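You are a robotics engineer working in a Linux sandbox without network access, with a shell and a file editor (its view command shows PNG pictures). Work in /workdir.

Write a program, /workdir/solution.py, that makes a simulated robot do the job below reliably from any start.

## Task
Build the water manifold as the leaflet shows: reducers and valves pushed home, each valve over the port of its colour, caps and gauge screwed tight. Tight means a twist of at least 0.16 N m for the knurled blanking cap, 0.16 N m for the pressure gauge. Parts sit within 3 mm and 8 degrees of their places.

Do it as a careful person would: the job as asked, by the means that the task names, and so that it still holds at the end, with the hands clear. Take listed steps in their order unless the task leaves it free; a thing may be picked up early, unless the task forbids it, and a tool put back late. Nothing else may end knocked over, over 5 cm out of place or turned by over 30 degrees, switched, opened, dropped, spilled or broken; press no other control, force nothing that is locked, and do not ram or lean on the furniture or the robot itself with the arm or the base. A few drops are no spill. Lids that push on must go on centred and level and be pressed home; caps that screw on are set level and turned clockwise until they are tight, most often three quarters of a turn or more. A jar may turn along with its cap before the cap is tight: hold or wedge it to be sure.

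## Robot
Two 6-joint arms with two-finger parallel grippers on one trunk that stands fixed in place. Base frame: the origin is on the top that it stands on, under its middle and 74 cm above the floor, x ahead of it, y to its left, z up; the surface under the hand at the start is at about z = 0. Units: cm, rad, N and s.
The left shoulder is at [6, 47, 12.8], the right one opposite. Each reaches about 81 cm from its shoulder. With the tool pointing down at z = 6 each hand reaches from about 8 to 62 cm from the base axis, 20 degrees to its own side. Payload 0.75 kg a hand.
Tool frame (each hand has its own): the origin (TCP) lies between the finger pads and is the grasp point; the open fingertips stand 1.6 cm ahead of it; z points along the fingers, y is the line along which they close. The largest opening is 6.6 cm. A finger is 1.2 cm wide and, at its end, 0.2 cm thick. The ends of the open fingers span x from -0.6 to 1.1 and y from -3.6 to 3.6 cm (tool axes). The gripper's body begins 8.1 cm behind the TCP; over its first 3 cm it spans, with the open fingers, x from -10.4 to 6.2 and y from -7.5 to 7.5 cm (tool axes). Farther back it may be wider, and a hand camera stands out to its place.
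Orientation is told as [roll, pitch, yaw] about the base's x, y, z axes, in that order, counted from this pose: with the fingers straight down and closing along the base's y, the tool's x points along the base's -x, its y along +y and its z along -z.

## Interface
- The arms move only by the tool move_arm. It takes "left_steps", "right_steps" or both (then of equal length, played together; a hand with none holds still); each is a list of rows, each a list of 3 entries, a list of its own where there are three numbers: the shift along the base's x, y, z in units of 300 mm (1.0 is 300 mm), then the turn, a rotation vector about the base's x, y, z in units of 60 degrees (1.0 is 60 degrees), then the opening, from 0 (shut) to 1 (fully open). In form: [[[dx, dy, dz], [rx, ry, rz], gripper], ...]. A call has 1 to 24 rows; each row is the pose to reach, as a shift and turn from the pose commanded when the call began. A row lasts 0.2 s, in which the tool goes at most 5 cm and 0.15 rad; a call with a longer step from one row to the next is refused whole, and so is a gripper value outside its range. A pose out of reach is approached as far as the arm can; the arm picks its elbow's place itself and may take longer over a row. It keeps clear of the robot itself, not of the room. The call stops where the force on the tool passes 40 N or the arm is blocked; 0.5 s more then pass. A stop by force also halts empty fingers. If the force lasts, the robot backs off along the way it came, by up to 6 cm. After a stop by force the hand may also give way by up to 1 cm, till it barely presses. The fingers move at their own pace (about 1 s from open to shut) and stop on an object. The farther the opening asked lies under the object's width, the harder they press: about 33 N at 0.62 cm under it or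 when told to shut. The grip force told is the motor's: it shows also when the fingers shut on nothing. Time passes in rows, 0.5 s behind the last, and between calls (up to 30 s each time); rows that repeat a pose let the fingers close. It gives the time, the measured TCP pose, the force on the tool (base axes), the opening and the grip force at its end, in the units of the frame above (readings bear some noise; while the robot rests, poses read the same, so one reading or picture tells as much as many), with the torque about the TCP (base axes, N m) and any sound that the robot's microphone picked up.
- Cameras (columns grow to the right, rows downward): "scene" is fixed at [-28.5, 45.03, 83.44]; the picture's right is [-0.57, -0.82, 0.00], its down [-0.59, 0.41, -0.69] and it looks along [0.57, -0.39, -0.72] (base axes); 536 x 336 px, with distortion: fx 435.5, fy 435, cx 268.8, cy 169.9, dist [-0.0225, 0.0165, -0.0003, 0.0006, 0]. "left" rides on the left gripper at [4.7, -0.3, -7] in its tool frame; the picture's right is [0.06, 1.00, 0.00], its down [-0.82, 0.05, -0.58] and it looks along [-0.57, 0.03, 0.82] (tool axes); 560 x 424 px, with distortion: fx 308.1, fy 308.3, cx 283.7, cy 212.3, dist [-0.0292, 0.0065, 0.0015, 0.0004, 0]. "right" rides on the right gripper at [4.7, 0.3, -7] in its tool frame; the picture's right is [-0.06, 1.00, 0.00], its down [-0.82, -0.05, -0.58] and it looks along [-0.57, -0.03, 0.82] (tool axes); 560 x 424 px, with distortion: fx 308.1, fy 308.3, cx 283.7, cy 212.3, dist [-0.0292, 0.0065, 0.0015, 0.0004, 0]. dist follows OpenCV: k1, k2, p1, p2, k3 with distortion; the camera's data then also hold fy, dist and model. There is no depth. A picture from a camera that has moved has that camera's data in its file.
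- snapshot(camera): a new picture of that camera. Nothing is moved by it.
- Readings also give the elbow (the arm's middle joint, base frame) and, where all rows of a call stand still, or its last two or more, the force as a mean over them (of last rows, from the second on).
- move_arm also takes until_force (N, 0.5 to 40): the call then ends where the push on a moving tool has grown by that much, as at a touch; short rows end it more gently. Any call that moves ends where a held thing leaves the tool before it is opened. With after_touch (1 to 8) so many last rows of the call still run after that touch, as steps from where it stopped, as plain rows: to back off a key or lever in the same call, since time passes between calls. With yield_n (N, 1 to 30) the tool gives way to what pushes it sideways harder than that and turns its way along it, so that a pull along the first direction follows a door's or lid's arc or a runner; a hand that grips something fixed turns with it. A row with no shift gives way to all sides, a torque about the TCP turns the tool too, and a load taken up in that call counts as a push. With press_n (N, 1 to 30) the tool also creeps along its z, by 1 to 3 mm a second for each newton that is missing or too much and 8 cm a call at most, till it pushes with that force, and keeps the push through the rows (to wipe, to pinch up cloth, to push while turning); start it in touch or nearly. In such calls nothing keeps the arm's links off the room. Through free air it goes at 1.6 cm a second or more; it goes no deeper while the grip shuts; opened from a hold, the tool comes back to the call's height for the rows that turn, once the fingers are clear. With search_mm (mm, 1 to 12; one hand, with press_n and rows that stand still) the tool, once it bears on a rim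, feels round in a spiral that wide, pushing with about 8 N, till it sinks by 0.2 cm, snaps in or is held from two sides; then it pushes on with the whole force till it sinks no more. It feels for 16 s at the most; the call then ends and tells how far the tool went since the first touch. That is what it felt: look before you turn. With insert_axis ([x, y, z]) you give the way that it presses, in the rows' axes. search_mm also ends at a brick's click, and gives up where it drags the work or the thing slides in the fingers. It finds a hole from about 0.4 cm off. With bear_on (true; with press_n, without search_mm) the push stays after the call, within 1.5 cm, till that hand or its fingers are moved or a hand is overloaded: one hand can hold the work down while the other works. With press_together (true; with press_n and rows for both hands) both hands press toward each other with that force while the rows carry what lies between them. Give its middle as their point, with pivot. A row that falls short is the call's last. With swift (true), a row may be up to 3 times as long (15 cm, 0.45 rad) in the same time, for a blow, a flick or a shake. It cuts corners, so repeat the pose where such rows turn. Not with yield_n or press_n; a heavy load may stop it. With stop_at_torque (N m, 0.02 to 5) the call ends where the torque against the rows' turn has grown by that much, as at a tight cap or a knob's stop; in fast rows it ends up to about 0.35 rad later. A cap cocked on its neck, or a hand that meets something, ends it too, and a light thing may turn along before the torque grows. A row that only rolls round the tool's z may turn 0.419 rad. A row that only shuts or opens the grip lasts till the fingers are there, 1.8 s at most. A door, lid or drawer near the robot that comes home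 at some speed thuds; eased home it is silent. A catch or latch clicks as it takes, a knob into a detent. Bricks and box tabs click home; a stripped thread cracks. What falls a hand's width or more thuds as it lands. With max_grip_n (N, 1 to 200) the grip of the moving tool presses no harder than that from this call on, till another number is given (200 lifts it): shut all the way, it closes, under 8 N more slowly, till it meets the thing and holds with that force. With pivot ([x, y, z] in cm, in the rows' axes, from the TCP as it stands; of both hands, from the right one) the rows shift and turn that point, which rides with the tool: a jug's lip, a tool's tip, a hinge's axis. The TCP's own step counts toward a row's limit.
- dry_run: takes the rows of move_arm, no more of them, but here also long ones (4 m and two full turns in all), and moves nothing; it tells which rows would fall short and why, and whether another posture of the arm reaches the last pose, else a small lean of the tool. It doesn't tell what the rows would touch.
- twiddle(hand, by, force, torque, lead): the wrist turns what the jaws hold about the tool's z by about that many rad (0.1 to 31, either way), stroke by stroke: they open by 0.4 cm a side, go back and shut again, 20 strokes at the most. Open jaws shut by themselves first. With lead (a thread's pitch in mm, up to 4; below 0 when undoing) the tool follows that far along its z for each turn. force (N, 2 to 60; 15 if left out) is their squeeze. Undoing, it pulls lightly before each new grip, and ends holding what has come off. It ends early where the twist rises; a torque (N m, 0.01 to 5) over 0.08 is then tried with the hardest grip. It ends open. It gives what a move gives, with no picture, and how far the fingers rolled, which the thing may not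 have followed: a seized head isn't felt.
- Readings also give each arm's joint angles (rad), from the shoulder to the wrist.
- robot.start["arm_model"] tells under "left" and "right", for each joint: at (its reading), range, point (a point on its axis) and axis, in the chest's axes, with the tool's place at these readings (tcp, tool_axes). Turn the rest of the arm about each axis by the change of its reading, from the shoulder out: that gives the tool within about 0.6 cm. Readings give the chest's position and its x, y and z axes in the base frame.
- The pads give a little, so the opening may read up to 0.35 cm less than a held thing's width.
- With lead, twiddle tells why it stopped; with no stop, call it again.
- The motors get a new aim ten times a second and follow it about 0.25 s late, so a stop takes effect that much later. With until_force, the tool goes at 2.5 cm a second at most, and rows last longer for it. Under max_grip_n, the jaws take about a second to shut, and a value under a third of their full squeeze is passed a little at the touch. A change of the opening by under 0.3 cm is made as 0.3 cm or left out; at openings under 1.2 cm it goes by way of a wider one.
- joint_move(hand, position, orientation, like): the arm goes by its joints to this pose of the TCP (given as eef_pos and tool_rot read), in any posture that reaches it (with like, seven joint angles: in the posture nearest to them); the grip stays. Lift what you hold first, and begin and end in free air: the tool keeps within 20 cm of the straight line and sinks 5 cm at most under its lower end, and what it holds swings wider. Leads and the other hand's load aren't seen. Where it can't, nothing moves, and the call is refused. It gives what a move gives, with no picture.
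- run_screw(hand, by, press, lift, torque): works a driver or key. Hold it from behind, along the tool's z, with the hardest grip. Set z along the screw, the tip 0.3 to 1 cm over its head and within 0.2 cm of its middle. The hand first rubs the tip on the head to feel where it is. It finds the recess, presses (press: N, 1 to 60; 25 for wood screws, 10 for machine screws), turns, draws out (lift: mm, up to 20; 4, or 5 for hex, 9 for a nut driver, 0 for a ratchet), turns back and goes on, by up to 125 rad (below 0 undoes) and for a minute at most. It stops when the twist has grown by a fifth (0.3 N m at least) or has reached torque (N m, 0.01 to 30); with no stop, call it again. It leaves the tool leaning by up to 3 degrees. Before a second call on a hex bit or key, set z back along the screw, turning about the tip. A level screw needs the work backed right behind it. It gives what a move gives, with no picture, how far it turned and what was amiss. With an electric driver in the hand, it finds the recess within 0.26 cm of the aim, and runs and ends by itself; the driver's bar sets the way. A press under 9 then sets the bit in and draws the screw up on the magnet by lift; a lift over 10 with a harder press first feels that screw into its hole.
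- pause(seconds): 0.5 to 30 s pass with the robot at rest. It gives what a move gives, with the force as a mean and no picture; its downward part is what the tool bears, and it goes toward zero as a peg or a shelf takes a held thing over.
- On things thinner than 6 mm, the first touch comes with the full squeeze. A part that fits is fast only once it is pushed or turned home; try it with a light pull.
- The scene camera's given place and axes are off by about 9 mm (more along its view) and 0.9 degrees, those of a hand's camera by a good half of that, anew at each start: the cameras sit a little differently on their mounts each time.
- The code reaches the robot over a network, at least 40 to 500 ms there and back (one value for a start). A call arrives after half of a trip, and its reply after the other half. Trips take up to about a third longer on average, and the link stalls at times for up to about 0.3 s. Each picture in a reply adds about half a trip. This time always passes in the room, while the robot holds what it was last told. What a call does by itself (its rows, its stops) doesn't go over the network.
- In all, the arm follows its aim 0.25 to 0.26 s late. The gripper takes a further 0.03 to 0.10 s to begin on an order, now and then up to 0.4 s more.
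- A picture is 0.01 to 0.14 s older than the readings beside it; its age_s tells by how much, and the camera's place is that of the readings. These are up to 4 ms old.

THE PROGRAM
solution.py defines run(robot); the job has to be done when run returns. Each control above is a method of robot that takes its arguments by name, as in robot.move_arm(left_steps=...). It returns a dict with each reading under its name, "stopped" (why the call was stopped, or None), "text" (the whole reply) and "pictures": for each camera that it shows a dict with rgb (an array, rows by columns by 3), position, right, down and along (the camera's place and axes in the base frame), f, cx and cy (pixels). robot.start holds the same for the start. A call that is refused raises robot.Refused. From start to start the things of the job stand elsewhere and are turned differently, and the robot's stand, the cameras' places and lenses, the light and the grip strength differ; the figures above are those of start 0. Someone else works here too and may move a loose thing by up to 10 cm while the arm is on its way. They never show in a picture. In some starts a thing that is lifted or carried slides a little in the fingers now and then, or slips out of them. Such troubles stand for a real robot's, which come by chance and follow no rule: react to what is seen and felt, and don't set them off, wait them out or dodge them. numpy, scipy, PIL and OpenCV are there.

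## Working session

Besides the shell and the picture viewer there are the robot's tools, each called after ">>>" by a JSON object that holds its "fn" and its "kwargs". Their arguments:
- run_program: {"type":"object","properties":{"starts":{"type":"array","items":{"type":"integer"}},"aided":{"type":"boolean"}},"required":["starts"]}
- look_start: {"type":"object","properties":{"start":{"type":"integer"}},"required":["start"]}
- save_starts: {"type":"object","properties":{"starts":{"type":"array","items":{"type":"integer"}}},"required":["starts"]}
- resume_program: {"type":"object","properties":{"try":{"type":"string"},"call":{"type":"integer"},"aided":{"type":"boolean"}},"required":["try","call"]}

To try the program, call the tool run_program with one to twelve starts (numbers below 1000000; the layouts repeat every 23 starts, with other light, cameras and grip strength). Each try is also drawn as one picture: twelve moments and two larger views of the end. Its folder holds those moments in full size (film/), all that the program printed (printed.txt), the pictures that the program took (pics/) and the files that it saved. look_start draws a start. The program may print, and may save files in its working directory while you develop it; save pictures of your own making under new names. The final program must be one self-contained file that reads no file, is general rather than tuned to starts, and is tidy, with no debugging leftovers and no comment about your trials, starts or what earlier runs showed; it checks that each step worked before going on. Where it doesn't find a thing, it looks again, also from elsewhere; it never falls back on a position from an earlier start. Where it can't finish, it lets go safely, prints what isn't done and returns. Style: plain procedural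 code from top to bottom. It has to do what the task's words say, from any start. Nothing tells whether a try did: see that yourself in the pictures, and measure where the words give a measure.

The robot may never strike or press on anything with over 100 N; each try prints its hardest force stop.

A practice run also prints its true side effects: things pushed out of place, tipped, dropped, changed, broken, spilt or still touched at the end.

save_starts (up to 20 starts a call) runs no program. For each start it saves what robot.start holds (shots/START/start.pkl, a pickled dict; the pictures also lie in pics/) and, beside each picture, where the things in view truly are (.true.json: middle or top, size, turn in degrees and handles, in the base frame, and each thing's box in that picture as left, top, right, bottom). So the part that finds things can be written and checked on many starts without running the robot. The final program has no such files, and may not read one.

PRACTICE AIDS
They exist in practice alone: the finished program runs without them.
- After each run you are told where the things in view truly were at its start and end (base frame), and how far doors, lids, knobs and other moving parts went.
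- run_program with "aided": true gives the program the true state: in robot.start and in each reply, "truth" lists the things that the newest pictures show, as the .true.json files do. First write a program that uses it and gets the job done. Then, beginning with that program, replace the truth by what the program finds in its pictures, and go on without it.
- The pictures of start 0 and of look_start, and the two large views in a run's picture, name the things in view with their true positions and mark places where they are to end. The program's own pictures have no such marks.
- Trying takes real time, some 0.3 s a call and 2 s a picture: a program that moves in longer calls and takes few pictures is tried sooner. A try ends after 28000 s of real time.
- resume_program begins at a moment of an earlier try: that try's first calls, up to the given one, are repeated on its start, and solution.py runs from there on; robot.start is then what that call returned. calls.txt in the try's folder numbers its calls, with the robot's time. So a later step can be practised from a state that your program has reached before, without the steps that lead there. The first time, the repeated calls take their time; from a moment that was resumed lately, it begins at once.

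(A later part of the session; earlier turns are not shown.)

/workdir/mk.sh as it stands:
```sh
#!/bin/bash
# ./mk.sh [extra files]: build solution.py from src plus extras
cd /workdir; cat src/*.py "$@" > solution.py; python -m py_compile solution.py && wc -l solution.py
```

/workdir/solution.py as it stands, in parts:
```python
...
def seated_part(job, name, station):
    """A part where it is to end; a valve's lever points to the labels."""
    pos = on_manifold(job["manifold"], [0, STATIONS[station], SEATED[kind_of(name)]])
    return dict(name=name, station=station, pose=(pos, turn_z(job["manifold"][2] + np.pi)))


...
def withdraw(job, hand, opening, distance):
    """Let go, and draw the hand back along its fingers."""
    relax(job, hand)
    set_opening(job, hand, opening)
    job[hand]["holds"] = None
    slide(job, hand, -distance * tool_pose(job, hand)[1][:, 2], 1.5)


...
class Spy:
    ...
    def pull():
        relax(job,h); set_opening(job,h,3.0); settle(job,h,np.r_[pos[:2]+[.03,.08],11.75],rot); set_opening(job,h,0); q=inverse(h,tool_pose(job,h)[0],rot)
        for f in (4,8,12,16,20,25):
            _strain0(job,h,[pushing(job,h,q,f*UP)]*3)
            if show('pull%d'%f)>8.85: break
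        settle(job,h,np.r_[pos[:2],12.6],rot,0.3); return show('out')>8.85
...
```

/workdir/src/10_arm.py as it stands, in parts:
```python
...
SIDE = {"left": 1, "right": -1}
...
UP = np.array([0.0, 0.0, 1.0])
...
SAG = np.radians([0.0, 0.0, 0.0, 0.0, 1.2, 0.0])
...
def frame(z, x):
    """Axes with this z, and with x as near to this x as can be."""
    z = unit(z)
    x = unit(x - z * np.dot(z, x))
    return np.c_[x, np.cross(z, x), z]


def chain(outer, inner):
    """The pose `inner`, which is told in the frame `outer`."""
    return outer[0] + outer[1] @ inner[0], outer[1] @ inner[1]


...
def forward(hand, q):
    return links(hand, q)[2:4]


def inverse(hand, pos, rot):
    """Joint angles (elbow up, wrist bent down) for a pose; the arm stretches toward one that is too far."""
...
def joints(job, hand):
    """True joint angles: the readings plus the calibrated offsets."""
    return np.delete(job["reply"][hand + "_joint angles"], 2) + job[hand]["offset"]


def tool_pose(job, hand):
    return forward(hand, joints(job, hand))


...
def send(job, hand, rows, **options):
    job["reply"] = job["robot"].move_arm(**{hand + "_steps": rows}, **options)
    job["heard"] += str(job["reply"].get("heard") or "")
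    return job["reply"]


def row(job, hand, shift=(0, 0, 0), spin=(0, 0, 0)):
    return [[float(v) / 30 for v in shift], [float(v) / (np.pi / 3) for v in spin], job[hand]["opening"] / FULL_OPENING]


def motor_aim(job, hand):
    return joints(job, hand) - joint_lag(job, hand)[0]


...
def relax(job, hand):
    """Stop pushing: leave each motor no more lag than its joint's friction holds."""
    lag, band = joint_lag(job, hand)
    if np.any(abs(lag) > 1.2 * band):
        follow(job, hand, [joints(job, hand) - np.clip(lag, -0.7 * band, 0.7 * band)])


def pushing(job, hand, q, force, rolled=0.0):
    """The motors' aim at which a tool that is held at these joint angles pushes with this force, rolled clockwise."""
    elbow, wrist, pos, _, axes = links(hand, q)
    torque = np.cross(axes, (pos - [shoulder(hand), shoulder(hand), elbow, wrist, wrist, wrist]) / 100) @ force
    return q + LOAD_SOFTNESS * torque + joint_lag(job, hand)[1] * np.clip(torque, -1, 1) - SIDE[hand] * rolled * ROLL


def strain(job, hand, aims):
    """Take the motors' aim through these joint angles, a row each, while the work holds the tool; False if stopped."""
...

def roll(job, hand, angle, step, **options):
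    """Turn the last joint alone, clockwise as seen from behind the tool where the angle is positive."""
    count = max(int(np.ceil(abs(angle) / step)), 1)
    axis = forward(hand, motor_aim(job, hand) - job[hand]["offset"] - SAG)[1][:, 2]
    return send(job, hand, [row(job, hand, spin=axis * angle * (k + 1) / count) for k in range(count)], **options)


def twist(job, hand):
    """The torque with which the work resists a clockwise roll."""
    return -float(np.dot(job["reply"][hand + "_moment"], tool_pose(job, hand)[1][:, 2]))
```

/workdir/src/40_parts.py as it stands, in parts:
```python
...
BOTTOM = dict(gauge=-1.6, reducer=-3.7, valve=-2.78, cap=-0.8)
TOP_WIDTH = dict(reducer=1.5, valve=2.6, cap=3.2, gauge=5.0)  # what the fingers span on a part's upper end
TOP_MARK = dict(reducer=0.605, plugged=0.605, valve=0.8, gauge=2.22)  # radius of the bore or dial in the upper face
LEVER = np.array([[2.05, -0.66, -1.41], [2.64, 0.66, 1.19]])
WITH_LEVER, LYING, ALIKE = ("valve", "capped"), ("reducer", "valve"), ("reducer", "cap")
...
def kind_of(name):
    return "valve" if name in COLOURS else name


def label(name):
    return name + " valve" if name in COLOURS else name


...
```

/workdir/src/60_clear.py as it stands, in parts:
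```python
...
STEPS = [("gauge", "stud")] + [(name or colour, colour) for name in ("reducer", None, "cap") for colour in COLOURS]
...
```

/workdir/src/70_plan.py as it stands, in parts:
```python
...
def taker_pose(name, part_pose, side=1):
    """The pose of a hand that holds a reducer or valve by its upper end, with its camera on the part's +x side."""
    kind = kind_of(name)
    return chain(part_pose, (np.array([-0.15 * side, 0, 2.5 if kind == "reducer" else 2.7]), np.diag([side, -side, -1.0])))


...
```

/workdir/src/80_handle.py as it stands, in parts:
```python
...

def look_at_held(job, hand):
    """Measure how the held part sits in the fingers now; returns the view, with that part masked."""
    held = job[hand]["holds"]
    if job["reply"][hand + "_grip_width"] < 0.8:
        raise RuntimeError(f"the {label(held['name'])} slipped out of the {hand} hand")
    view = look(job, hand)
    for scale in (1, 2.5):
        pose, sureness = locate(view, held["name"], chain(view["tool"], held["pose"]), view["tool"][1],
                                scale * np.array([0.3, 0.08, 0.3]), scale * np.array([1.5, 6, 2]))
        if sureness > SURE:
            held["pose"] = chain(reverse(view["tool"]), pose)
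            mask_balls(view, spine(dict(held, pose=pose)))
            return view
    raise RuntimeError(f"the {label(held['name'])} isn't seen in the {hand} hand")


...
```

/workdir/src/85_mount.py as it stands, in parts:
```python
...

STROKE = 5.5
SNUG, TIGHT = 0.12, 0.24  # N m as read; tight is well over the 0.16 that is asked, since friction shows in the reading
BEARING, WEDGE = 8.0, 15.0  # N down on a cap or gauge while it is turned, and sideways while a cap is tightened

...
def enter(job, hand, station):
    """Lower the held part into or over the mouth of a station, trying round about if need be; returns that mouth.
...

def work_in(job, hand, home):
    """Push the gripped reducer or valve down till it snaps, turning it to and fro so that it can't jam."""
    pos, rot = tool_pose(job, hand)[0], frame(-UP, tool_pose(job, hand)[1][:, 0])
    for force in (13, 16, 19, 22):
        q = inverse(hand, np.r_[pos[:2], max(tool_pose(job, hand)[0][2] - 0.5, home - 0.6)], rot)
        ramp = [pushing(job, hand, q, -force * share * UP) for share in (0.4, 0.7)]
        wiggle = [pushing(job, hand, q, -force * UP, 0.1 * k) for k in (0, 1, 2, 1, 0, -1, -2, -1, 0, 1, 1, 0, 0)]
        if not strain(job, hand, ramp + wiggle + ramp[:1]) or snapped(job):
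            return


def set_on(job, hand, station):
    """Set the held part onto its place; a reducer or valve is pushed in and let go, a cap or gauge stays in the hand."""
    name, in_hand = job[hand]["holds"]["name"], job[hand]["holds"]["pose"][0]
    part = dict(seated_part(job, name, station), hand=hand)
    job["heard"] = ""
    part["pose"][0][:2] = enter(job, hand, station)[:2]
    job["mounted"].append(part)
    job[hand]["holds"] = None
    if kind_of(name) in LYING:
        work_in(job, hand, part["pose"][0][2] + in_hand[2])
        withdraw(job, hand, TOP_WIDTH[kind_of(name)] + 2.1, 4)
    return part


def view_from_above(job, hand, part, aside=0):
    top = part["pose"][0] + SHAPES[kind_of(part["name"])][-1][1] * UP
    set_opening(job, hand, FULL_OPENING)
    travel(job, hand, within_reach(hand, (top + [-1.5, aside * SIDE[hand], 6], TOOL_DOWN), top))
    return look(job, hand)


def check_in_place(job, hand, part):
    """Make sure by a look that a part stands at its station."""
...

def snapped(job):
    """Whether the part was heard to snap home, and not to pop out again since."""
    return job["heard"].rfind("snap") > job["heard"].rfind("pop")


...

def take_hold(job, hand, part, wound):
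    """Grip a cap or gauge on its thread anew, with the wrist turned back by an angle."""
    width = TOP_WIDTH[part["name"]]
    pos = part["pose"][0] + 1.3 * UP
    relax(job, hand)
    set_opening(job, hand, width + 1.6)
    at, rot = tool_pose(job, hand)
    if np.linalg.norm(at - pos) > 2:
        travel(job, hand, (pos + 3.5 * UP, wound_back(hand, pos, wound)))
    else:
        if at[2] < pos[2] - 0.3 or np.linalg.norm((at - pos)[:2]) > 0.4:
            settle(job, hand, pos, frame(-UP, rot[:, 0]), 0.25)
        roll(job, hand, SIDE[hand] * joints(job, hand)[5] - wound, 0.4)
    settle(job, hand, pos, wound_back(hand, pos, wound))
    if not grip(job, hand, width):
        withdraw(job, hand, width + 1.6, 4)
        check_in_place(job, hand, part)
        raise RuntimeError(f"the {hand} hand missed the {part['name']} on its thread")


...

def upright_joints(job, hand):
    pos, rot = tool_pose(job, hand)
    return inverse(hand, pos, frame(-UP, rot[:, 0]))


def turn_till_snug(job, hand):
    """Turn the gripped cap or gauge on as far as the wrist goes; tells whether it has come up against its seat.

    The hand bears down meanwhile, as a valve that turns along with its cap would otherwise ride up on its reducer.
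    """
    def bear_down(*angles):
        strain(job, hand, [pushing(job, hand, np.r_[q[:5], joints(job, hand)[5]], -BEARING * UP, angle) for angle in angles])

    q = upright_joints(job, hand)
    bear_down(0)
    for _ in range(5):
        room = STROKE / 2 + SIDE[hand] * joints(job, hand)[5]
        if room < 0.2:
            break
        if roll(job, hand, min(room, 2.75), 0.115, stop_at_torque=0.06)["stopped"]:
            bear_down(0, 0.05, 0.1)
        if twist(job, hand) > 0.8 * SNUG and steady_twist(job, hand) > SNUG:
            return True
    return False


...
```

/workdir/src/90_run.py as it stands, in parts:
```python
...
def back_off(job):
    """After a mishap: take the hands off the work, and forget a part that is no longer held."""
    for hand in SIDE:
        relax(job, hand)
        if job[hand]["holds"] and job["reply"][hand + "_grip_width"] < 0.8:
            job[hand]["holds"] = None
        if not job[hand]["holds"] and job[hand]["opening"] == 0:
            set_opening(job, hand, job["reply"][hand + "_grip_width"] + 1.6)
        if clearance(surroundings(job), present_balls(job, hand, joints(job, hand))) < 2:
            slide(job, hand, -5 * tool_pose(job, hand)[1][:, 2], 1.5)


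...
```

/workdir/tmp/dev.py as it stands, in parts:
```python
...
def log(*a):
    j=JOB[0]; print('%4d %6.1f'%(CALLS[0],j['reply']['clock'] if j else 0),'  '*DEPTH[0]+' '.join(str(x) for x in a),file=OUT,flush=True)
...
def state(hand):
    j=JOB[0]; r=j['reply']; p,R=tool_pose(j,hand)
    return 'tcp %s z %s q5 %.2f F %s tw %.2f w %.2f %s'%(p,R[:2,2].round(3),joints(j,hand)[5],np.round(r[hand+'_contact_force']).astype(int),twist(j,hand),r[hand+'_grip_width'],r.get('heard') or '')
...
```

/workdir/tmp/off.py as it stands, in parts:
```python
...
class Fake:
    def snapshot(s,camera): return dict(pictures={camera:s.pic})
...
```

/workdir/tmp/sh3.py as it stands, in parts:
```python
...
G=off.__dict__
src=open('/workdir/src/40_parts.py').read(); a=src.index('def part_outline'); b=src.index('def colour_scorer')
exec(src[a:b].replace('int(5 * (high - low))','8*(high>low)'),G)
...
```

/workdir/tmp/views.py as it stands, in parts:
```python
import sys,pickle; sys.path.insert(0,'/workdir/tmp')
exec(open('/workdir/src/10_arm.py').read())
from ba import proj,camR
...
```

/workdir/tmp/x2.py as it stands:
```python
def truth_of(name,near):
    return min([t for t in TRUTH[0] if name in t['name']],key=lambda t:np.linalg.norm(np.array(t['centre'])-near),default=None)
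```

```bash
cd /workdir && cp src/85_mount.py tmp/85_v1.txt && python - <<'EOF'
import re
p='src/85_mount.py'; s=open(p).read()
a=s.index('def work_in('); b=s.index('def view_from_above(')
s=s[:a]+'''def set_on(job, hand, station):
    """Set the held part onto its place, where it stays in the fingers."""
    part = dict(seated_part(job, job[hand]["holds"]["name"], station), hand=hand)
    job["heard"] = ""
    part["pose"][0][:2] = enter(job, hand, station)[:2]
    part["wound"] = SIDE[hand] * joints(job, hand)[5]
    job["mounted"].append(part)
    job[hand]["holds"] = None
    return part


'''+s[b:]
a=s.index('def snapped('); b=s.index('def take_hold(')
s=s[:a]+s[b:]
s=s.replace('''    """Grip a cap or gauge on its thread anew, with the wrist turned back by an angle."""
    width = TOP_WIDTH[part["name"]]
    pos = part["pose"][0] + 1.3 * UP
''','''    """Grip a part on its place anew, with the wrist turned back by an angle."""
    kind = kind_of(part["name"])
    width, pos = TOP_WIDTH[kind], part["pose"][0] + GRIP_HEIGHT[kind] * UP
''')
s=s.replace('''missed the {part['name']} on its thread")
''','''missed the {label(part['name'])} on its place")


def upright_joints(job, hand):
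    pos, rot = tool_pose(job, hand)
    return inverse(hand, pos, frame(-UP, rot[:, 0]))


def snapped(job):
    """Whether the part was heard to snap home, and not to pop out again since."""
    return job["heard"].rfind("snap") > job["heard"].rfind("pop")


def wiggle(job, hand, q, force):
    """Push or pull on the gripped part while turning it to and fro, so that it can't jam; False if stopped."""
    ramp = [pushing(job, hand, q, share * force) for share in (0.4, 0.7)]
    return strain(job, hand, ramp + [pushing(job, hand, q, force, angle) for angle in WIGGLE] + ramp[:1])


def work_in(job, hand, part):
    """Push the gripped reducer or valve down, harder each time, till it snaps."""
    pos, rot = forward(hand, upright_joints(job, hand))
    lowest = part["pose"][0][2] + GRIP_HEIGHT[kind_of(part["name"])] - 0.6
    for force in (13, 16, 19, 22):
        q = inverse(hand, np.r_[pos[:2], max(tool_pose(job, hand)[0][2] - 0.5, lowest)], rot)
        if not wiggle(job, hand, q, -force * UP) or snapped(job):
            return
    for force in (22, 25, 28):
        axis = roll_axis(job, hand)
        if send(job, hand, [row(job, hand, spin=angle * axis) for angle in WIGGLE], press_n=force)["stopped"] or snapped(job):
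            return


def holds_fast(job, hand):
    """Try the gripped part with a light pull."""
    relax(job, hand)
    height = tool_pose(job, hand)[0][2]
    return wiggle(job, hand, upright_joints(job, hand), 10 * UP) and tool_pose(job, hand)[0][2] < height + 0.35


def push_home(job, hand, part):
    """Push a reducer or valve in. One that isn't heard to snap has to stand a pull, or it is pushed again."""
    if job[hand]["opening"] > 0:
        take_hold(job, hand, part, part["wound"])
    for _ in range(3):
        work_in(job, hand, part)
        if snapped(job) or holds_fast(job, hand):
            withdraw(job, hand, TOP_WIDTH[kind_of(part["name"])] + 2.1, 4)
            return check_in_place(job, hand, part)
    raise RuntimeError(f"the {label(part['name'])} doesn't go home")
''')
old='''def upright_joints(job, hand):
    pos, rot = tool_pose(job, hand)
    return inverse(hand, pos, frame(-UP, rot[:, 0]))


def turn_till_snug'''
assert old in s
s=s.replace(old,'def turn_till_snug')
s=s.replace('''STROKE = 5.5
''','''STROKE = 5.5
WIGGLE = 0.1 * np.array([0, 1, 2, 1, 0, -1, -2, -1, 0, 1, 1, 0, 0])
''')
open(p,'w').write(s)
p='src/10_arm.py'; s=open(p).read()
old=s[s.index('def roll(job'):s.index('def twist(')]
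new='''def roll_axis(job, hand):
    """The tool's z as it is commanded."""
    return forward(hand, motor_aim(job, hand) - job[hand]["offset"] - SAG)[1][:, 2]


def roll(job, hand, angle, step, **options):
    """Turn the last joint alone, clockwise as seen from behind the tool where the angle is positive."""
    count, axis = max(int(np.ceil(abs(angle) / step)), 1), roll_axis(job, hand)
    return send(job, hand, [row(job, hand, spin=axis * angle * (k + 1) / count) for k in range(count)], **options)


'''
s=s.replace(old,new); open(p,'w').write(s)
p='src/40_parts.py'; s=open(p).read()
s=s.replace('''  # what the fingers span on a part's upper end
''','''  # what the fingers span on a part's upper end
GRIP_HEIGHT = dict(reducer=2.5, valve=2.7, cap=1.3, gauge=1.3)  # and how far over its middle the TCP then is
''');open(p,'w').write(s)
p='src/70_plan.py'; s=open(p).read()
s=s.replace('''    kind = kind_of(name)
    return chain(part_pose, (np.array([-0.15 * side, 0, 2.5 if kind == "reducer" else 2.7]), np.diag([side, -side, -1.0])))''','''    return chain(part_pose, (np.array([-0.15 * side, 0, GRIP_HEIGHT[kind_of(name)]]), np.diag([side, -side, -1.0])))''');open(p,'w').write(s)
EOF
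sed -n 1,40p src/70_plan.py; awk 'length>125{print FILENAME": "FNR": "length}' src/*.py; ./mk.sh; diff <(cat tmp/final_v1.py) solution.py | head -220
```

```text
# ---------------------------------------------------------------- choosing grasps and places

HOVER = 9.0


def grip_points(part, to_move):
    """Ways to pinch a resting part: (cost, point, closing direction, width, depths, most side lean, only to drag).

    A grip that is only to move the part needn't suit the hand-over or the screwing.
    """
    kind, (pos, rot) = kind_of(part["name"]), part["pose"]
    if kind not in LYING:
        height, width, depths = (1.1, 3.2, (0.65, 0.35)) if kind == "cap" else (2.2, 5.0, (0.8,))
        return [(0, np.r_[pos[:2], height], turn_z(yaw)[:, 1], width, depths, 0, False)
                for yaw in np.radians(np.arange(0, 360, 15))]
    along = rot[:, 2]
    across = np.cross(along, UP)
    if kind == "reducer":
        spots = [(0, pos - 1.5 * along, across, 2.2, (0.75, 0.45), 20, False),
                 (1, pos - 2.6 * along, across, 2.2, (0.75, 0.45), 20, False)]
        extra = [(2, pos - 0.6 * along, across, 2.2, (0.45,), 20, False),
                 (3, pos + 1.3 * along, across, 1.5, (0.6, 0.35), 20, False),
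                 (30, pos - 1.5 * along, across, 2.2, (-0.4,), 0, True)]
        extra += [(32, pos - 1.5 * along, turn_z(skew) @ across, 4.4, (0.6,), 0, True) for skew in (0.8, -0.8)]
    else:
        middle = pos + 0.65 * rot[:, 0]
        spots = [(0, middle - 0.3 * along, across, 4.1, (0.85, 0.65), 10, False)]
        extra = [(3, pos, along, 5.6, (0.9, 0.5), 0, False), (30, middle, across, 4.1, (-0.3,), 0, True)]
    spots += extra if to_move else []
    return [(cost + flip, point, sign * closing, *rest)
            for cost, point, closing, *rest in spots for sign, flip in ((1, 0), (-1, 4))]


def likeness(pose, other):
    """From 1 for the same pose down to 0 for one that is far off."""
    return np.exp(-np.sum(((pose[0] - other[0]) / 3) ** 2) - np.sum((turn_vector(pose[1] @ other[1].T) / 0.4) ** 2))


src/85_mount.py: 177: 126
1874 solution.py
269a270,274
> def roll_axis(job, hand):
>     """The tool's z as it is commanded."""
>     return forward(hand, motor_aim(job, hand) - job[hand]["offset"] - SAG)[1][:, 2]
> 
> 
272,273c277
<     count = max(int(np.ceil(abs(angle) / step)), 1)
<     axis = forward(hand, motor_aim(job, hand) - job[hand]["offset"] - SAG)[1][:, 2]
---
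>     count, axis = max(int(np.ceil(abs(angle) / step)), 1), roll_axis(job, hand)
580a585
> GRIP_HEIGHT = dict(reducer=2.5, valve=2.7, cap=1.3, gauge=1.3)  # and how far over its middle the TCP then is
1108,1109c1113
<     kind = kind_of(name)
<     return chain(part_pose, (np.array([-0.15 * side, 0, 2.5 if kind == "reducer" else 2.7]), np.diag([side, -side, -1.0])))
---
>     return chain(part_pose, (np.array([-0.15 * side, 0, GRIP_HEIGHT[kind_of(name)]]), np.diag([side, -side, -1.0])))
1461a1466
> WIGGLE = 0.1 * np.array([0, 1, 2, 1, 0, -1, -2, -1, 0, 1, 1, 0, 0])
1557,1567d1561
< def work_in(job, hand, home):
<     """Push the gripped reducer or valve down till it snaps, turning it to and fro so that it can't jam."""
<     pos, rot = tool_pose(job, hand)[0], frame(-UP, tool_pose(job, hand)[1][:, 0])
<     for force in (13, 16, 19, 22):
<         q = inverse(hand, np.r_[pos[:2], max(tool_pose(job, hand)[0][2] - 0.5, home - 0.6)], rot)
<         ramp = [pushing(job, hand, q, -force * share * UP) for share in (0.4, 0.7)]
<         wiggle = [pushing(job, hand, q, -force * UP, 0.1 * k) for k in (0, 1, 2, 1, 0, -1, -2, -1, 0, 1, 1, 0, 0)]
<         if not strain(job, hand, ramp + wiggle + ramp[:1]) or snapped(job):
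<             return
< 
< 
1569,1571c1563,1564
<     """Set the held part onto its place; a reducer or valve is pushed in and let go, a cap or gauge stays in the hand."""
<     name, in_hand = job[hand]["holds"]["name"], job[hand]["holds"]["pose"][0]
<     part = dict(seated_part(job, name, station), hand=hand)
---
>     """Set the held part onto its place, where it stays in the fingers."""
>     part = dict(seated_part(job, job[hand]["holds"]["name"], station), hand=hand)
1573a1567
>     part["wound"] = SIDE[hand] * joints(job, hand)[5]
1576,1578d1569
<     if kind_of(name) in LYING:
<         work_in(job, hand, part["pose"][0][2] + in_hand[2])
<         withdraw(job, hand, TOP_WIDTH[kind_of(name)] + 2.1, 4)
1600,1629d1590
< def snapped(job):
<     """Whether the part was heard to snap home, and not to pop out again since."""
<     return job["heard"].rfind("snap") > job["heard"].rfind("pop")
< 
< 
< def push_home(job, hand, part):
<     """Push a reducer by its shoulder or a valve by its rim with the fingertips, unless it has snapped home already.
< 
<     One that has crept home without a sound is known by how low the fingertips get.
<     """
<     check_in_place(job, hand, part)
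<     if snapped(job):
<         return
<     opening, height = (1.6, 0.3) if part["name"] == "reducer" else (1.9, 2.8)
<     pos = part["pose"][0] + [0.27, 0, height + 1.6]
<     travel(job, hand, (np.r_[pos[:2], known_mouth(job, part["station"])[2] + 4], TOOL_DOWN))
<     set_opening(job, hand, opening + 0.8)
<     settle(job, hand, pos + 1.6 * UP, TOOL_DOWN)
<     set_opening(job, hand, opening)
<     q, shares = inverse(hand, pos, TOOL_DOWN), (0, 0.2, 0.4, 0.6, 0.8, 0.9, 1, 1, 1, 1, 0.5)
<     for force in (24, 28, 31):
<         if not strain(job, hand, [pushing(job, hand, q, -force * share * UP) for share in shares]) or snapped(job):
<             break
<     home = snapped(job) or abs(tool_pose(job, hand)[0][2] - pos[2]) < 0.3
<     withdraw(job, hand, opening + 1.5, 6)
<     check_in_place(job, hand, part)
<     if not home:
<         raise RuntimeError(f"the {label(part['name'])} doesn't go home")
< 
< 
1631,1633c1592,1594
<     """Grip a cap or gauge on its thread anew, with the wrist turned back by an angle."""
<     width = TOP_WIDTH[part["name"]]
<     pos = part["pose"][0] + 1.3 * UP
---
>     """Grip a part on its place anew, with the wrist turned back by an angle."""
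>     kind = kind_of(part["name"])
>     width, pos = TOP_WIDTH[kind], part["pose"][0] + GRIP_HEIGHT[kind] * UP
1647c1608,1657
<         raise RuntimeError(f"the {hand} hand missed the {part['name']} on its thread")
---
>         raise RuntimeError(f"the {hand} hand missed the {label(part['name'])} on its place")
> 
> 
> def upright_joints(job, hand):
>     pos, rot = tool_pose(job, hand)
>     return inverse(hand, pos, frame(-UP, rot[:, 0]))
> 
> 
> def snapped(job):
>     """Whether the part was heard to snap home, and not to pop out again since."""
>     return job["heard"].rfind("snap") > job["heard"].rfind("pop")
> 
> 
> def wiggle(job, hand, q, force):
>     """Push or pull on the gripped part while turning it to and fro, so that it can't jam; False if stopped."""
>     ramp = [pushing(job, hand, q, share * force) for share in (0.4, 0.7)]
>     return strain(job, hand, ramp + [pushing(job, hand, q, force, angle) for angle in WIGGLE] + ramp[:1])
> 
> 
> def work_in(job, hand, part):
>     """Push the gripped reducer or valve down, harder each time, till it snaps."""
>     pos, rot = forward(hand, upright_joints(job, hand))
>     lowest = part["pose"][0][2] + GRIP_HEIGHT[kind_of(part["name"])] - 0.6
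>     for force in (13, 16, 19, 22):
>         q = inverse(hand, np.r_[pos[:2], max(tool_pose(job, hand)[0][2] - 0.5, lowest)], rot)
>         if not wiggle(job, hand, q, -force * UP) or snapped(job):
>             return
>     for force in (22, 25, 28):
>         axis = roll_axis(job, hand)
>         if send(job, hand, [row(job, hand, spin=angle * axis) for angle in WIGGLE], press_n=force)["stopped"] or snapped(job):
>             return
> 
> 
> def holds_fast(job, hand):
>     """Try the gripped part with a light pull."""
>     relax(job, hand)
>     height = tool_pose(job, hand)[0][2]
>     return wiggle(job, hand, upright_joints(job, hand), 10 * UP) and tool_pose(job, hand)[0][2] < height + 0.35
> 
> 
> def push_home(job, hand, part):
>     """Push a reducer or valve in. One that isn't heard to snap has to stand a pull, or it is pushed again."""
>     if job[hand]["opening"] > 0:
>         take_hold(job, hand, part, part["wound"])
>     for _ in range(3):
>         work_in(job, hand, part)
>         if snapped(job) or holds_fast(job, hand):
>             withdraw(job, hand, TOP_WIDTH[kind_of(part["name"])] + 2.1, 4)
>             return check_in_place(job, hand, part)
>     raise RuntimeError(f"the {label(part['name'])} doesn't go home")
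1657,1661d1666
< 
< 
< def upright_joints(job, hand):
<     pos, rot = tool_pose(job, hand)
<     return inverse(hand, pos, frame(-UP, rot[:, 0]))
```

```bash
cd /workdir && python - <<'EOF'
p='src/85_mount.py'; s=open(p).read()
s=s.replace('''        axis = roll_axis(job, hand)
        if send(job, hand, [row(job, hand, spin=angle * axis) for angle in WIGGLE], press_n=force)["stopped"] or snapped(job):
            return
''','''        rows = [row(job, hand, spin=angle * roll_axis(job, hand)) for angle in WIGGLE]
        if send(job, hand, rows, press_n=force)["stopped"] or snapped(job):
            return
''')
s=s.replace('''    if job[hand]["opening"] > 0:
        take_hold(job, hand, part, part["wound"])
    for _ in range(3):
        work_in''','''    for _ in range(3):
        if not gripping(job, hand):
            take_hold(job, hand, part, part["wound"])
        work_in''')
s=s.replace('''        if job[hand]["opening"] > 0:
            take_hold(job, hand, part, STROKE / 2)''','''        if not gripping(job, hand):
            take_hold(job, hand, part, STROKE / 2)''')
open(p,'w').write(s)
p='src/80_handle.py'; s=open(p).read()
s=s.replace('''def look_at_held(job, hand):''','''def gripping(job, hand):
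    """Whether the fingers are shut, and on something."""
    return job[hand]["opening"] == 0 and job["reply"][hand + "_grip_width"] > 0.8


def look_at_held(job, hand):''')
s=s.replace('''    if job["reply"][hand + "_grip_width"] < 0.8:
        raise RuntimeError(f"the {label(held''','''    if not gripping(job, hand):
        raise RuntimeError(f"the {label(held''')
open(p,'w').write(s)
p='src/90_run.py'; s=open(p).read()
s=s.replace('''        if job[hand]["holds"] and job["reply"][hand + "_grip_width"] < 0.8:
''','''        if not gripping(job, hand):
''')
open(p,'w').write(s)
EOF
cat > tmp/e5.py <<'EOF'
# reducers and valves only, with the rarer ways of push_home forced in turn
VAR=[0,0]
def shown(job,h,tag):
    part=job['mounted'][-1]; s=job['robot'].snapshot(camera=h); job['heard']+=str(s.get('heard') or ''); t=truth_of(label(part['name']),part['pose'][0])
    log('PUSH',tag,'v%d'%VAR[0],part['name'],part['station'],h,state(h),'|',t and (t['centre'][2],t['tilt'],t['yaw']),'heard',job['heard'])
_so=set_on
def set_on(job,hand,station):
    r=_so(job,hand,station); VAR[:]=[(VAR[0]+1)%5,0]; return r
_wi=work_in
def light(job,hand,part):
    pos,rot=forward(hand,upright_joints(job,hand)); low=part['pose'][0][2]+GRIP_HEIGHT[kind_of(part['name'])]-0.2
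    for f in (6,6,6): wiggle(job,hand,inverse(hand,np.r_[pos[:2],max(tool_pose(job,hand)[0][2]-0.7,low)],rot),-f*UP)
    shown(job,hand,'light')
def work_in(job,hand,part):
    v=VAR[0] if VAR[1]==0 else 0; VAR[1]+=1
    if v==0: _wi(job,hand,part)
    if v==1: _wi(job,hand,part); shown(job,hand,'deaf'); job['heard']=''
    if v>1: light(job,hand,part)
    if v==3:
        for force in (22,25,28):
            if snapped(job): break
            send(job,hand,[row(job,hand,spin=a*roll_axis(job,hand)) for a in WIGGLE],press_n=force); shown(job,hand,'press%d'%force)
    if v==4: raise RuntimeError('forced')
    shown(job,hand,'work')
_hf=holds_fast
def holds_fast(job,hand):
    z=tool_pose(job,hand)[0][2]; r=_hf(job,hand); shown(job,hand,'pull %s rise %.2f'%(r,tool_pose(job,hand)[0][2]-z)); return r
_cp=check_in_place
def check_in_place(job,hand,part):
    _cp(job,hand,part); shown(job,hand,'END')
_run2=run
def run(robot):
    VAR[0]=int(abs(robot.start['left_eef_pos'][0])*100)%5
    STEPS[:]=[s for s in STEPS if kind_of(s[0]) in LYING]
    _run2(robot)
EOF
awk 'length>125{print FILENAME": "FNR": "length}' src/*.py; ./mk.sh tmp/dev.py tmp/x2.py tmp/e5.py; python -c "import solution"; rm -f out.txt
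```

```text
2011 solution.py
```

>>> {"fn": "run_program", "kwargs": {"starts": [51,52,53,54,55,61], "aided": true}}

```text
start 51: the program ran to its end; ended at 1175 s after 646 calls; force stops 0; side effects: none; picture: runs/047_start51/film.png
truly, at the start (base frame, cm): copper reducer middle [34.1, 43.2, 1.1], turned -24.0 degrees; blue valve middle [46.7, -9.4, 1.2], turned -71.0 degrees; knurled blanking cap middle [35.0, 35.3, 0.8], turned -81.0 degrees; copper reducer middle [5.3, 20.8, 1.1], turned 38.0 degrees; green valve middle [17.5, -28.5, 1.2], turned -24.0 degrees; knurled blanking cap middle [38.7, 26.2, 0.8], turned 135.0 degrees; copper reducer middle [55.9, 37.9, 1.1], turned 120.0 degrees; yellow valve middle [33.0, -20.0, 1.2], turned -104.0 degrees; knurled blanking cap middle [40.2, -30.0, 0.8], turned 74.0 degrees; copper reducer middle [47.4, 3.8, 1.1], turned -145.0 degrees; red valve middle [12.7, 1.3, 1.2], turned -96.0 degrees; knurled blanking cap middle [38.1, 11.8, 0.8], turned 1.0 degrees; pressure gauge middle [11.0, -12.8, 1.6], turned 151.0 degrees; sink trap carton middle [68.0, -36.0, 5.0], turned -97.0 degrees
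truly, at the end (base frame, cm): copper reducer middle [28.0, 16.0, 8.7], turned -86.0 degrees; blue valve middle [27.3, 23.1, 13.2], turned -96.0 degrees; knurled blanking cap middle [35.0, 35.3, 0.8], turned -81.0 degrees; copper reducer middle [28.0, 23.0, 8.7], turned -80.0 degrees; green valve middle [27.3, 16.0, 13.2], turned -91.0 degrees; knurled blanking cap middle [38.7, 26.2, 0.8], turned 135.0 degrees; copper reducer middle [28.0, 9.0, 8.7], turned -124.0 degrees; yellow valve middle [27.3, 9.0, 13.2], turned -93.0 degrees; knurled blanking cap middle [40.2, -30.0, 0.8], turned 74.0 degrees; copper reducer middle [28.0, 2.0, 8.7], turned -58.0 degrees; red valve middle [27.3, 2.1, 13.2], turned -92.0 degrees; knurled blanking cap middle [38.1, 11.8, 0.8], turned 1.0 degrees; pressure gauge middle [11.0, -12.8, 1.6], turned 151.0 degrees
mishap: forced
mishap: forced
the manifold is built

start 52: the program ran to its end; ended at 1130 s after 608 calls; force stops 0; side effects: none; picture: runs/047_start52/film.png
truly, at the start (base frame, cm): copper reducer middle [27.6, 27.7, 1.1], turned -102.0 degrees; blue valve middle [38.4, -13.0, 1.2], turned -26.0 degrees; knurled blanking cap middle [23.0, 35.1, 0.8], turned 102.0 degrees; copper reducer middle [18.6, 14.9, 1.1], turned 126.0 degrees; green valve middle [43.7, 2.9, 1.2], turned 40.0 degrees; knurled blanking cap middle [43.6, 23.5, 0.8], turned -36.0 degrees; copper reducer middle [17.4, 8.4, 1.1], turned -167.0 degrees; yellow valve middle [35.6, -27.5, 1.2], turned -137.0 degrees; knurled blanking cap middle [34.9, -2.7, 0.8], turned 178.0 degrees; copper reducer middle [45.8, 18.7, 1.1], turned 0.0 degrees; knurled blanking cap middle [57.5, -30.9, 0.8], turned 62.0 degrees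; pressure gauge middle [39.2, 12.4, 1.6], turned 52.0 degrees; leaflet middle [61.2, 12.7, 13.3], turned -90.0 degrees
truly, at the end (base frame, cm): copper reducer middle [28.0, 6.0, 8.7], turned -102.0 degrees; blue valve middle [27.3, 13.1, 13.2], turned -96.0 degrees; knurled blanking cap middle [23.0, 35.1, 0.8], turned 102.0 degrees; green valve middle [27.3, 6.0, 13.2], turned -94.0 degrees; copper reducer middle [28.0, 13.0, 8.7], turned -80.0 degrees; knurled blanking cap middle [34.9, -2.7, 0.8], turned 178.0 degrees; copper reducer middle [28.0, -8.0, 8.7], turned -87.0 degrees; red valve middle [27.3, -8.0, 13.2], turned -91.0 degrees; knurled blanking cap middle [57.5, -30.9, 0.8], turned 62.0 degrees; pressure gauge middle [39.2, 12.4, 1.6], turned 52.0 degrees
mishap: forced
mishap: forced
the manifold is built

start 53: the program ran to its end; ended at 1269 s after 607 calls; force stops 2, the hardest at 40 N; side effects: none; picture: runs/047_start53/film.png
truly, at the start (base frame, cm): copper reducer middle [31.6, 42.8, 1.1], turned -99.0 degrees; knurled blanking cap middle [12.4, 23.9, 0.8], turned -72.0 degrees; copper reducer middle [46.3, 23.6, 1.1], turned 80.0 degrees; green valve middle [17.1, -21.4, 1.2], turned 147.0 degrees; knurled blanking cap middle [33.0, 26.5, 0.8], turned 141.0 degrees; copper reducer middle [12.1, -0.7, 1.1], turned 82.0 degrees; yellow valve middle [42.5, -37.7, 1.2], turned -58.0 degrees; knurled blanking cap middle [30.7, -27.7, 0.8], turned 164.0 degrees; copper reducer middle [10.0, 9.6, 1.1], turned -108.0 degrees; red valve middle [7.5, -23.2, 1.2], turned -67.0 degrees; knurled blanking cap middle [23.5, -30.0, 0.8], turned 7.0 degrees; pressure gauge middle [42.6, 2.5, 1.6], turned 5.0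 degrees; sink trap carton middle [68.0, -46.0, 5.0], turned -97.0 degrees
truly, at the end (base frame, cm): copper reducer middle [28.0, 6.0, 8.7], turned -82.0 degrees; blue valve middle [27.3, 13.0, 13.2], turned -91.0 degrees; knurled blanking cap middle [12.4, 23.9, 0.8], turned -72.0 degrees; copper reducer middle [28.0, -8.0, 8.7], turned -79.0 degrees; green valve middle [27.3, 6.1, 13.2], turned -94.0 degrees; knurled blanking cap middle [33.0, 26.5, 0.8], turned 141.0 degrees; copper reducer middle [28.0, 13.0, 8.7], turned -101.0 degrees; yellow valve middle [27.3, -1.0, 13.2], turned -89.0 degrees; knurled blanking cap middle [30.7, -27.7, 0.8], turned 164.0 degrees; copper reducer middle [28.0, -1.0, 8.7], turned -98.0 degrees; red valve middle [27.3, -8.0, 13.2], turned -92.0 degrees; knurled blanking cap middle [23.5, -30.0, 0.8], turned 7.0 degrees; pressure gauge middle [42.6, 2.5, 1.6], turned 5.0 degrees
mishap: forced
the manifold is built

start 54: the program ran to its end; ended at 1194 s after 612 calls; force stops 0; side effects: none; picture: runs/047_start54/film.png
truly, at the start (base frame, cm): copper reducer middle [6.6, 11.4, 1.1], turned -144.0 degrees; blue valve middle [40.4, 1.2, 1.2], turned -68.0 degrees; knurled blanking cap middle [35.6, 41.6, 0.8], turned -159.0 degrees; copper reducer middle [42.4, 39.4, 1.1], turned -51.0 degrees; green valve middle [11.3, -6.8, 1.2], turned -119.0 degrees; knurled blanking cap middle [30.1, 35.5, 0.8], turned -22.0 degrees; copper reducer middle [39.1, 48.2, 1.1], turned -8.0 degrees; yellow valve middle [38.4, -11.3, 1.2], turned 101.0 degrees; knurled blanking cap middle [20.6, -15.7, 0.8], turned -116.0 degrees; copper reducer middle [39.2, 19.7, 1.1], turned -27.0 degrees; red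 valve middle [17.9, 4.3, 1.2], turned 42.0 degrees; knurled blanking cap middle [21.9, -35.6, 0.8], turned 90.0 degrees; pressure gauge middle [46.9, -7.3, 1.6], turned -55.0 degrees; sink trap carton middle [68.0, -36.0, 5.0], turned -97.0 degrees
truly, at the end (base frame, cm): copper reducer middle [28.0, 23.0, 8.7], turned -60.0 degrees; blue valve middle [27.3, 23.0, 13.2], turned -92.0 degrees; knurled blanking cap middle [35.6, 41.6, 0.8], turned -159.0 degrees; copper reducer middle [28.0, 16.0, 8.7], turned -62.0 degrees; green valve middle [27.3, 16.1, 13.2], turned -94.0 degrees; knurled blanking cap middle [30.1, 35.5, 0.8], turned -22.0 degrees; copper reducer middle [28.0, 9.0, 8.7], turned -137.0 degrees; yellow valve middle [27.3, 9.0, 13.2], turned -92.0 degrees; knurled blanking cap middle [20.6, -15.7, 0.8], turned -116.0 degrees; copper reducer middle [28.0, 2.0, 8.7], turned -103.0 degrees; red valve middle [27.4, 2.0, 13.6], turned -91.0 degrees; knurled blanking cap middle [21.9, -35.6, 0.8], turned 90.0 degrees; pressure gauge middle [46.9, -7.3, 1.6], turned -55.0 degrees
mishap: forced
mishap: forced
the manifold is built

start 55: the program ran to its end; ended at 1169 s after 596 calls; force stops 0; side effects: none; picture: runs/047_start55/film.png
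truly, at the start (base frame, cm): copper reducer middle [15.8, 10.4, 1.1], turned -179.0 degrees; blue valve middle [45.5, -23.8, 1.2], turned -70.0 degrees; knurled blanking cap middle [26.3, 42.2, 0.8], turned 95.0 degrees; copper reducer middle [7.3, 22.3, 1.1], turned -92.0 degrees; green valve middle [46.3, -7.5, 1.2], turned 8.0 degrees; knurled blanking cap middle [39.9, 6.3, 0.8], turned -129.0 degrees; copper reducer middle [40.3, 21.2, 1.1], turned -56.0 degrees; yellow valve middle [48.9, -15.4, 1.2], turned 102.0 degrees; knurled blanking cap middle [25.9, -27.1, 0.8], turned 103.0 degrees; copper reducer middle [46.5, 31.6, 1.1], turned 134.0 degrees; red valve middle [36.9, -8.8, 1.2], turned -61.0 degrees; knurled blanking cap middle [10.6, -24.3, 0.8], turned -47.0 degrees; pressure gauge middle [5.2, -12.5, 1.6], turned -46.0 degrees; sink trap carton middle [68.0, -46.0, 5.0], turned -97.0 degrees; leaflet middle [64.8, -11.6, 13.3], turned -91.0 degrees
truly, at the end (base frame, cm): copper reducer middle [28.0, 13.0, 8.7], turned -78.0 degrees; blue valve middle [27.3, 13.0, 13.2], turned -91.0 degrees; knurled blanking cap middle [26.3, 42.2, 0.8], turned 95.0 degrees; copper reducer middle [28.0, -8.0, 8.7], turned -85.0 degrees; green valve middle [27.3, 6.0, 13.5], turned -92.0 degrees; knurled blanking cap middle [39.9, 6.3, 0.8], turned -129.0 degrees; copper reducer middle [28.0, -1.0, 8.7], turned -82.0 degrees; yellow valve middle [27.3, -0.9, 13.2], turned -95.0 degrees; knurled blanking cap middle [25.9, -27.1, 0.8], turned 103.0 degrees; copper reducer middle [28.0, 6.0, 8.7], turned -110.0 degrees; red valve middle [27.3, -8.0, 13.2], turned -95.0 degrees; knurled blanking cap middle [10.6, -24.3, 0.8], turned -47.0 degrees; pressure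 gauge middle [5.2, -12.5, 1.6], turned -46.0 degrees
mishap: forced
the manifold is built

start 61: the program ran to its end; ended at 1306 s after 639 calls; force stops 0; side effects: none; picture: runs/047_start61/film.png
truly, at the start (base frame, cm): copper reducer middle [9.0, 24.9, 1.1], turned 15.0 degrees; blue valve middle [14.9, -17.6, 1.2], turned -73.0 degrees; knurled blanking cap middle [29.5, 26.3, 0.8], turned 121.0 degrees; copper reducer middle [12.9, 33.8, 1.1], turned 14.0 degrees; green valve middle [5.8, -24.3, 1.2], turned -32.0 degrees; knurled blanking cap middle [22.2, 37.0, 0.8], turned 34.0 degrees; copper reducer middle [27.6, 3.1, 1.1], turned 126.0 degrees; yellow valve middle [36.4, 7.7, 1.2], turned 42.0 degrees; knurled blanking cap middle [38.2, -1.2, 0.8], turned -12.0 degrees; copper reducer middle [6.4, 12.8, 1.1], turned -132.0 degrees; red valve middle [26.0, -15.6, 1.2], turned -179.0 degrees; knurled blanking cap middle [28.8, -4.7, 0.8], turned -141.0 degrees; pressure gauge middle [36.1, 25.8, 1.6], turned 97.0 degrees; sink trap carton middle [58.0, -36.0, 5.0], turned -97.0 degrees
truly, at the end (base frame, cm): copper reducer middle [18.0, 2.0, 8.7], turned -81.0 degrees; blue valve middle [17.3, 23.0, 13.2], turned -92.0 degrees; knurled blanking cap middle [29.5, 26.3, 0.8], turned 121.0 degrees; copper reducer middle [18.0, 16.0, 8.7], turned -96.0 degrees; green valve middle [17.3, 16.0, 13.4], turned -93.0 degrees; knurled blanking cap middle [27.6, 31.2, 0.8], turned 31.0 degrees; copper reducer middle [18.0, 23.0, 8.7], turned -87.0 degrees; yellow valve middle [17.3, 9.0, 13.2], turned -91.0 degrees; knurled blanking cap middle [38.2, -1.2, 0.8], turned -12.0 degrees; copper reducer middle [18.0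, 9.0, 8.7], turned -101.0 degrees; red valve middle [17.3, 2.0, 13.2], turned -90.0 degrees; knurled blanking cap middle [28.8, -4.7, 0.8], turned -141.0 degrees; pressure gauge middle [36.1, 25.8, 1.6], turned 97.0 degrees; sink trap carton middle [58.0, -36.0, 5.0], turned -97.0 degrees
mishap: forced
mishap: the right arm was stopped: stopped in row 6 (right hand): the held thing left the tool; the commanded pose is now the measured one
the manifold is built
```

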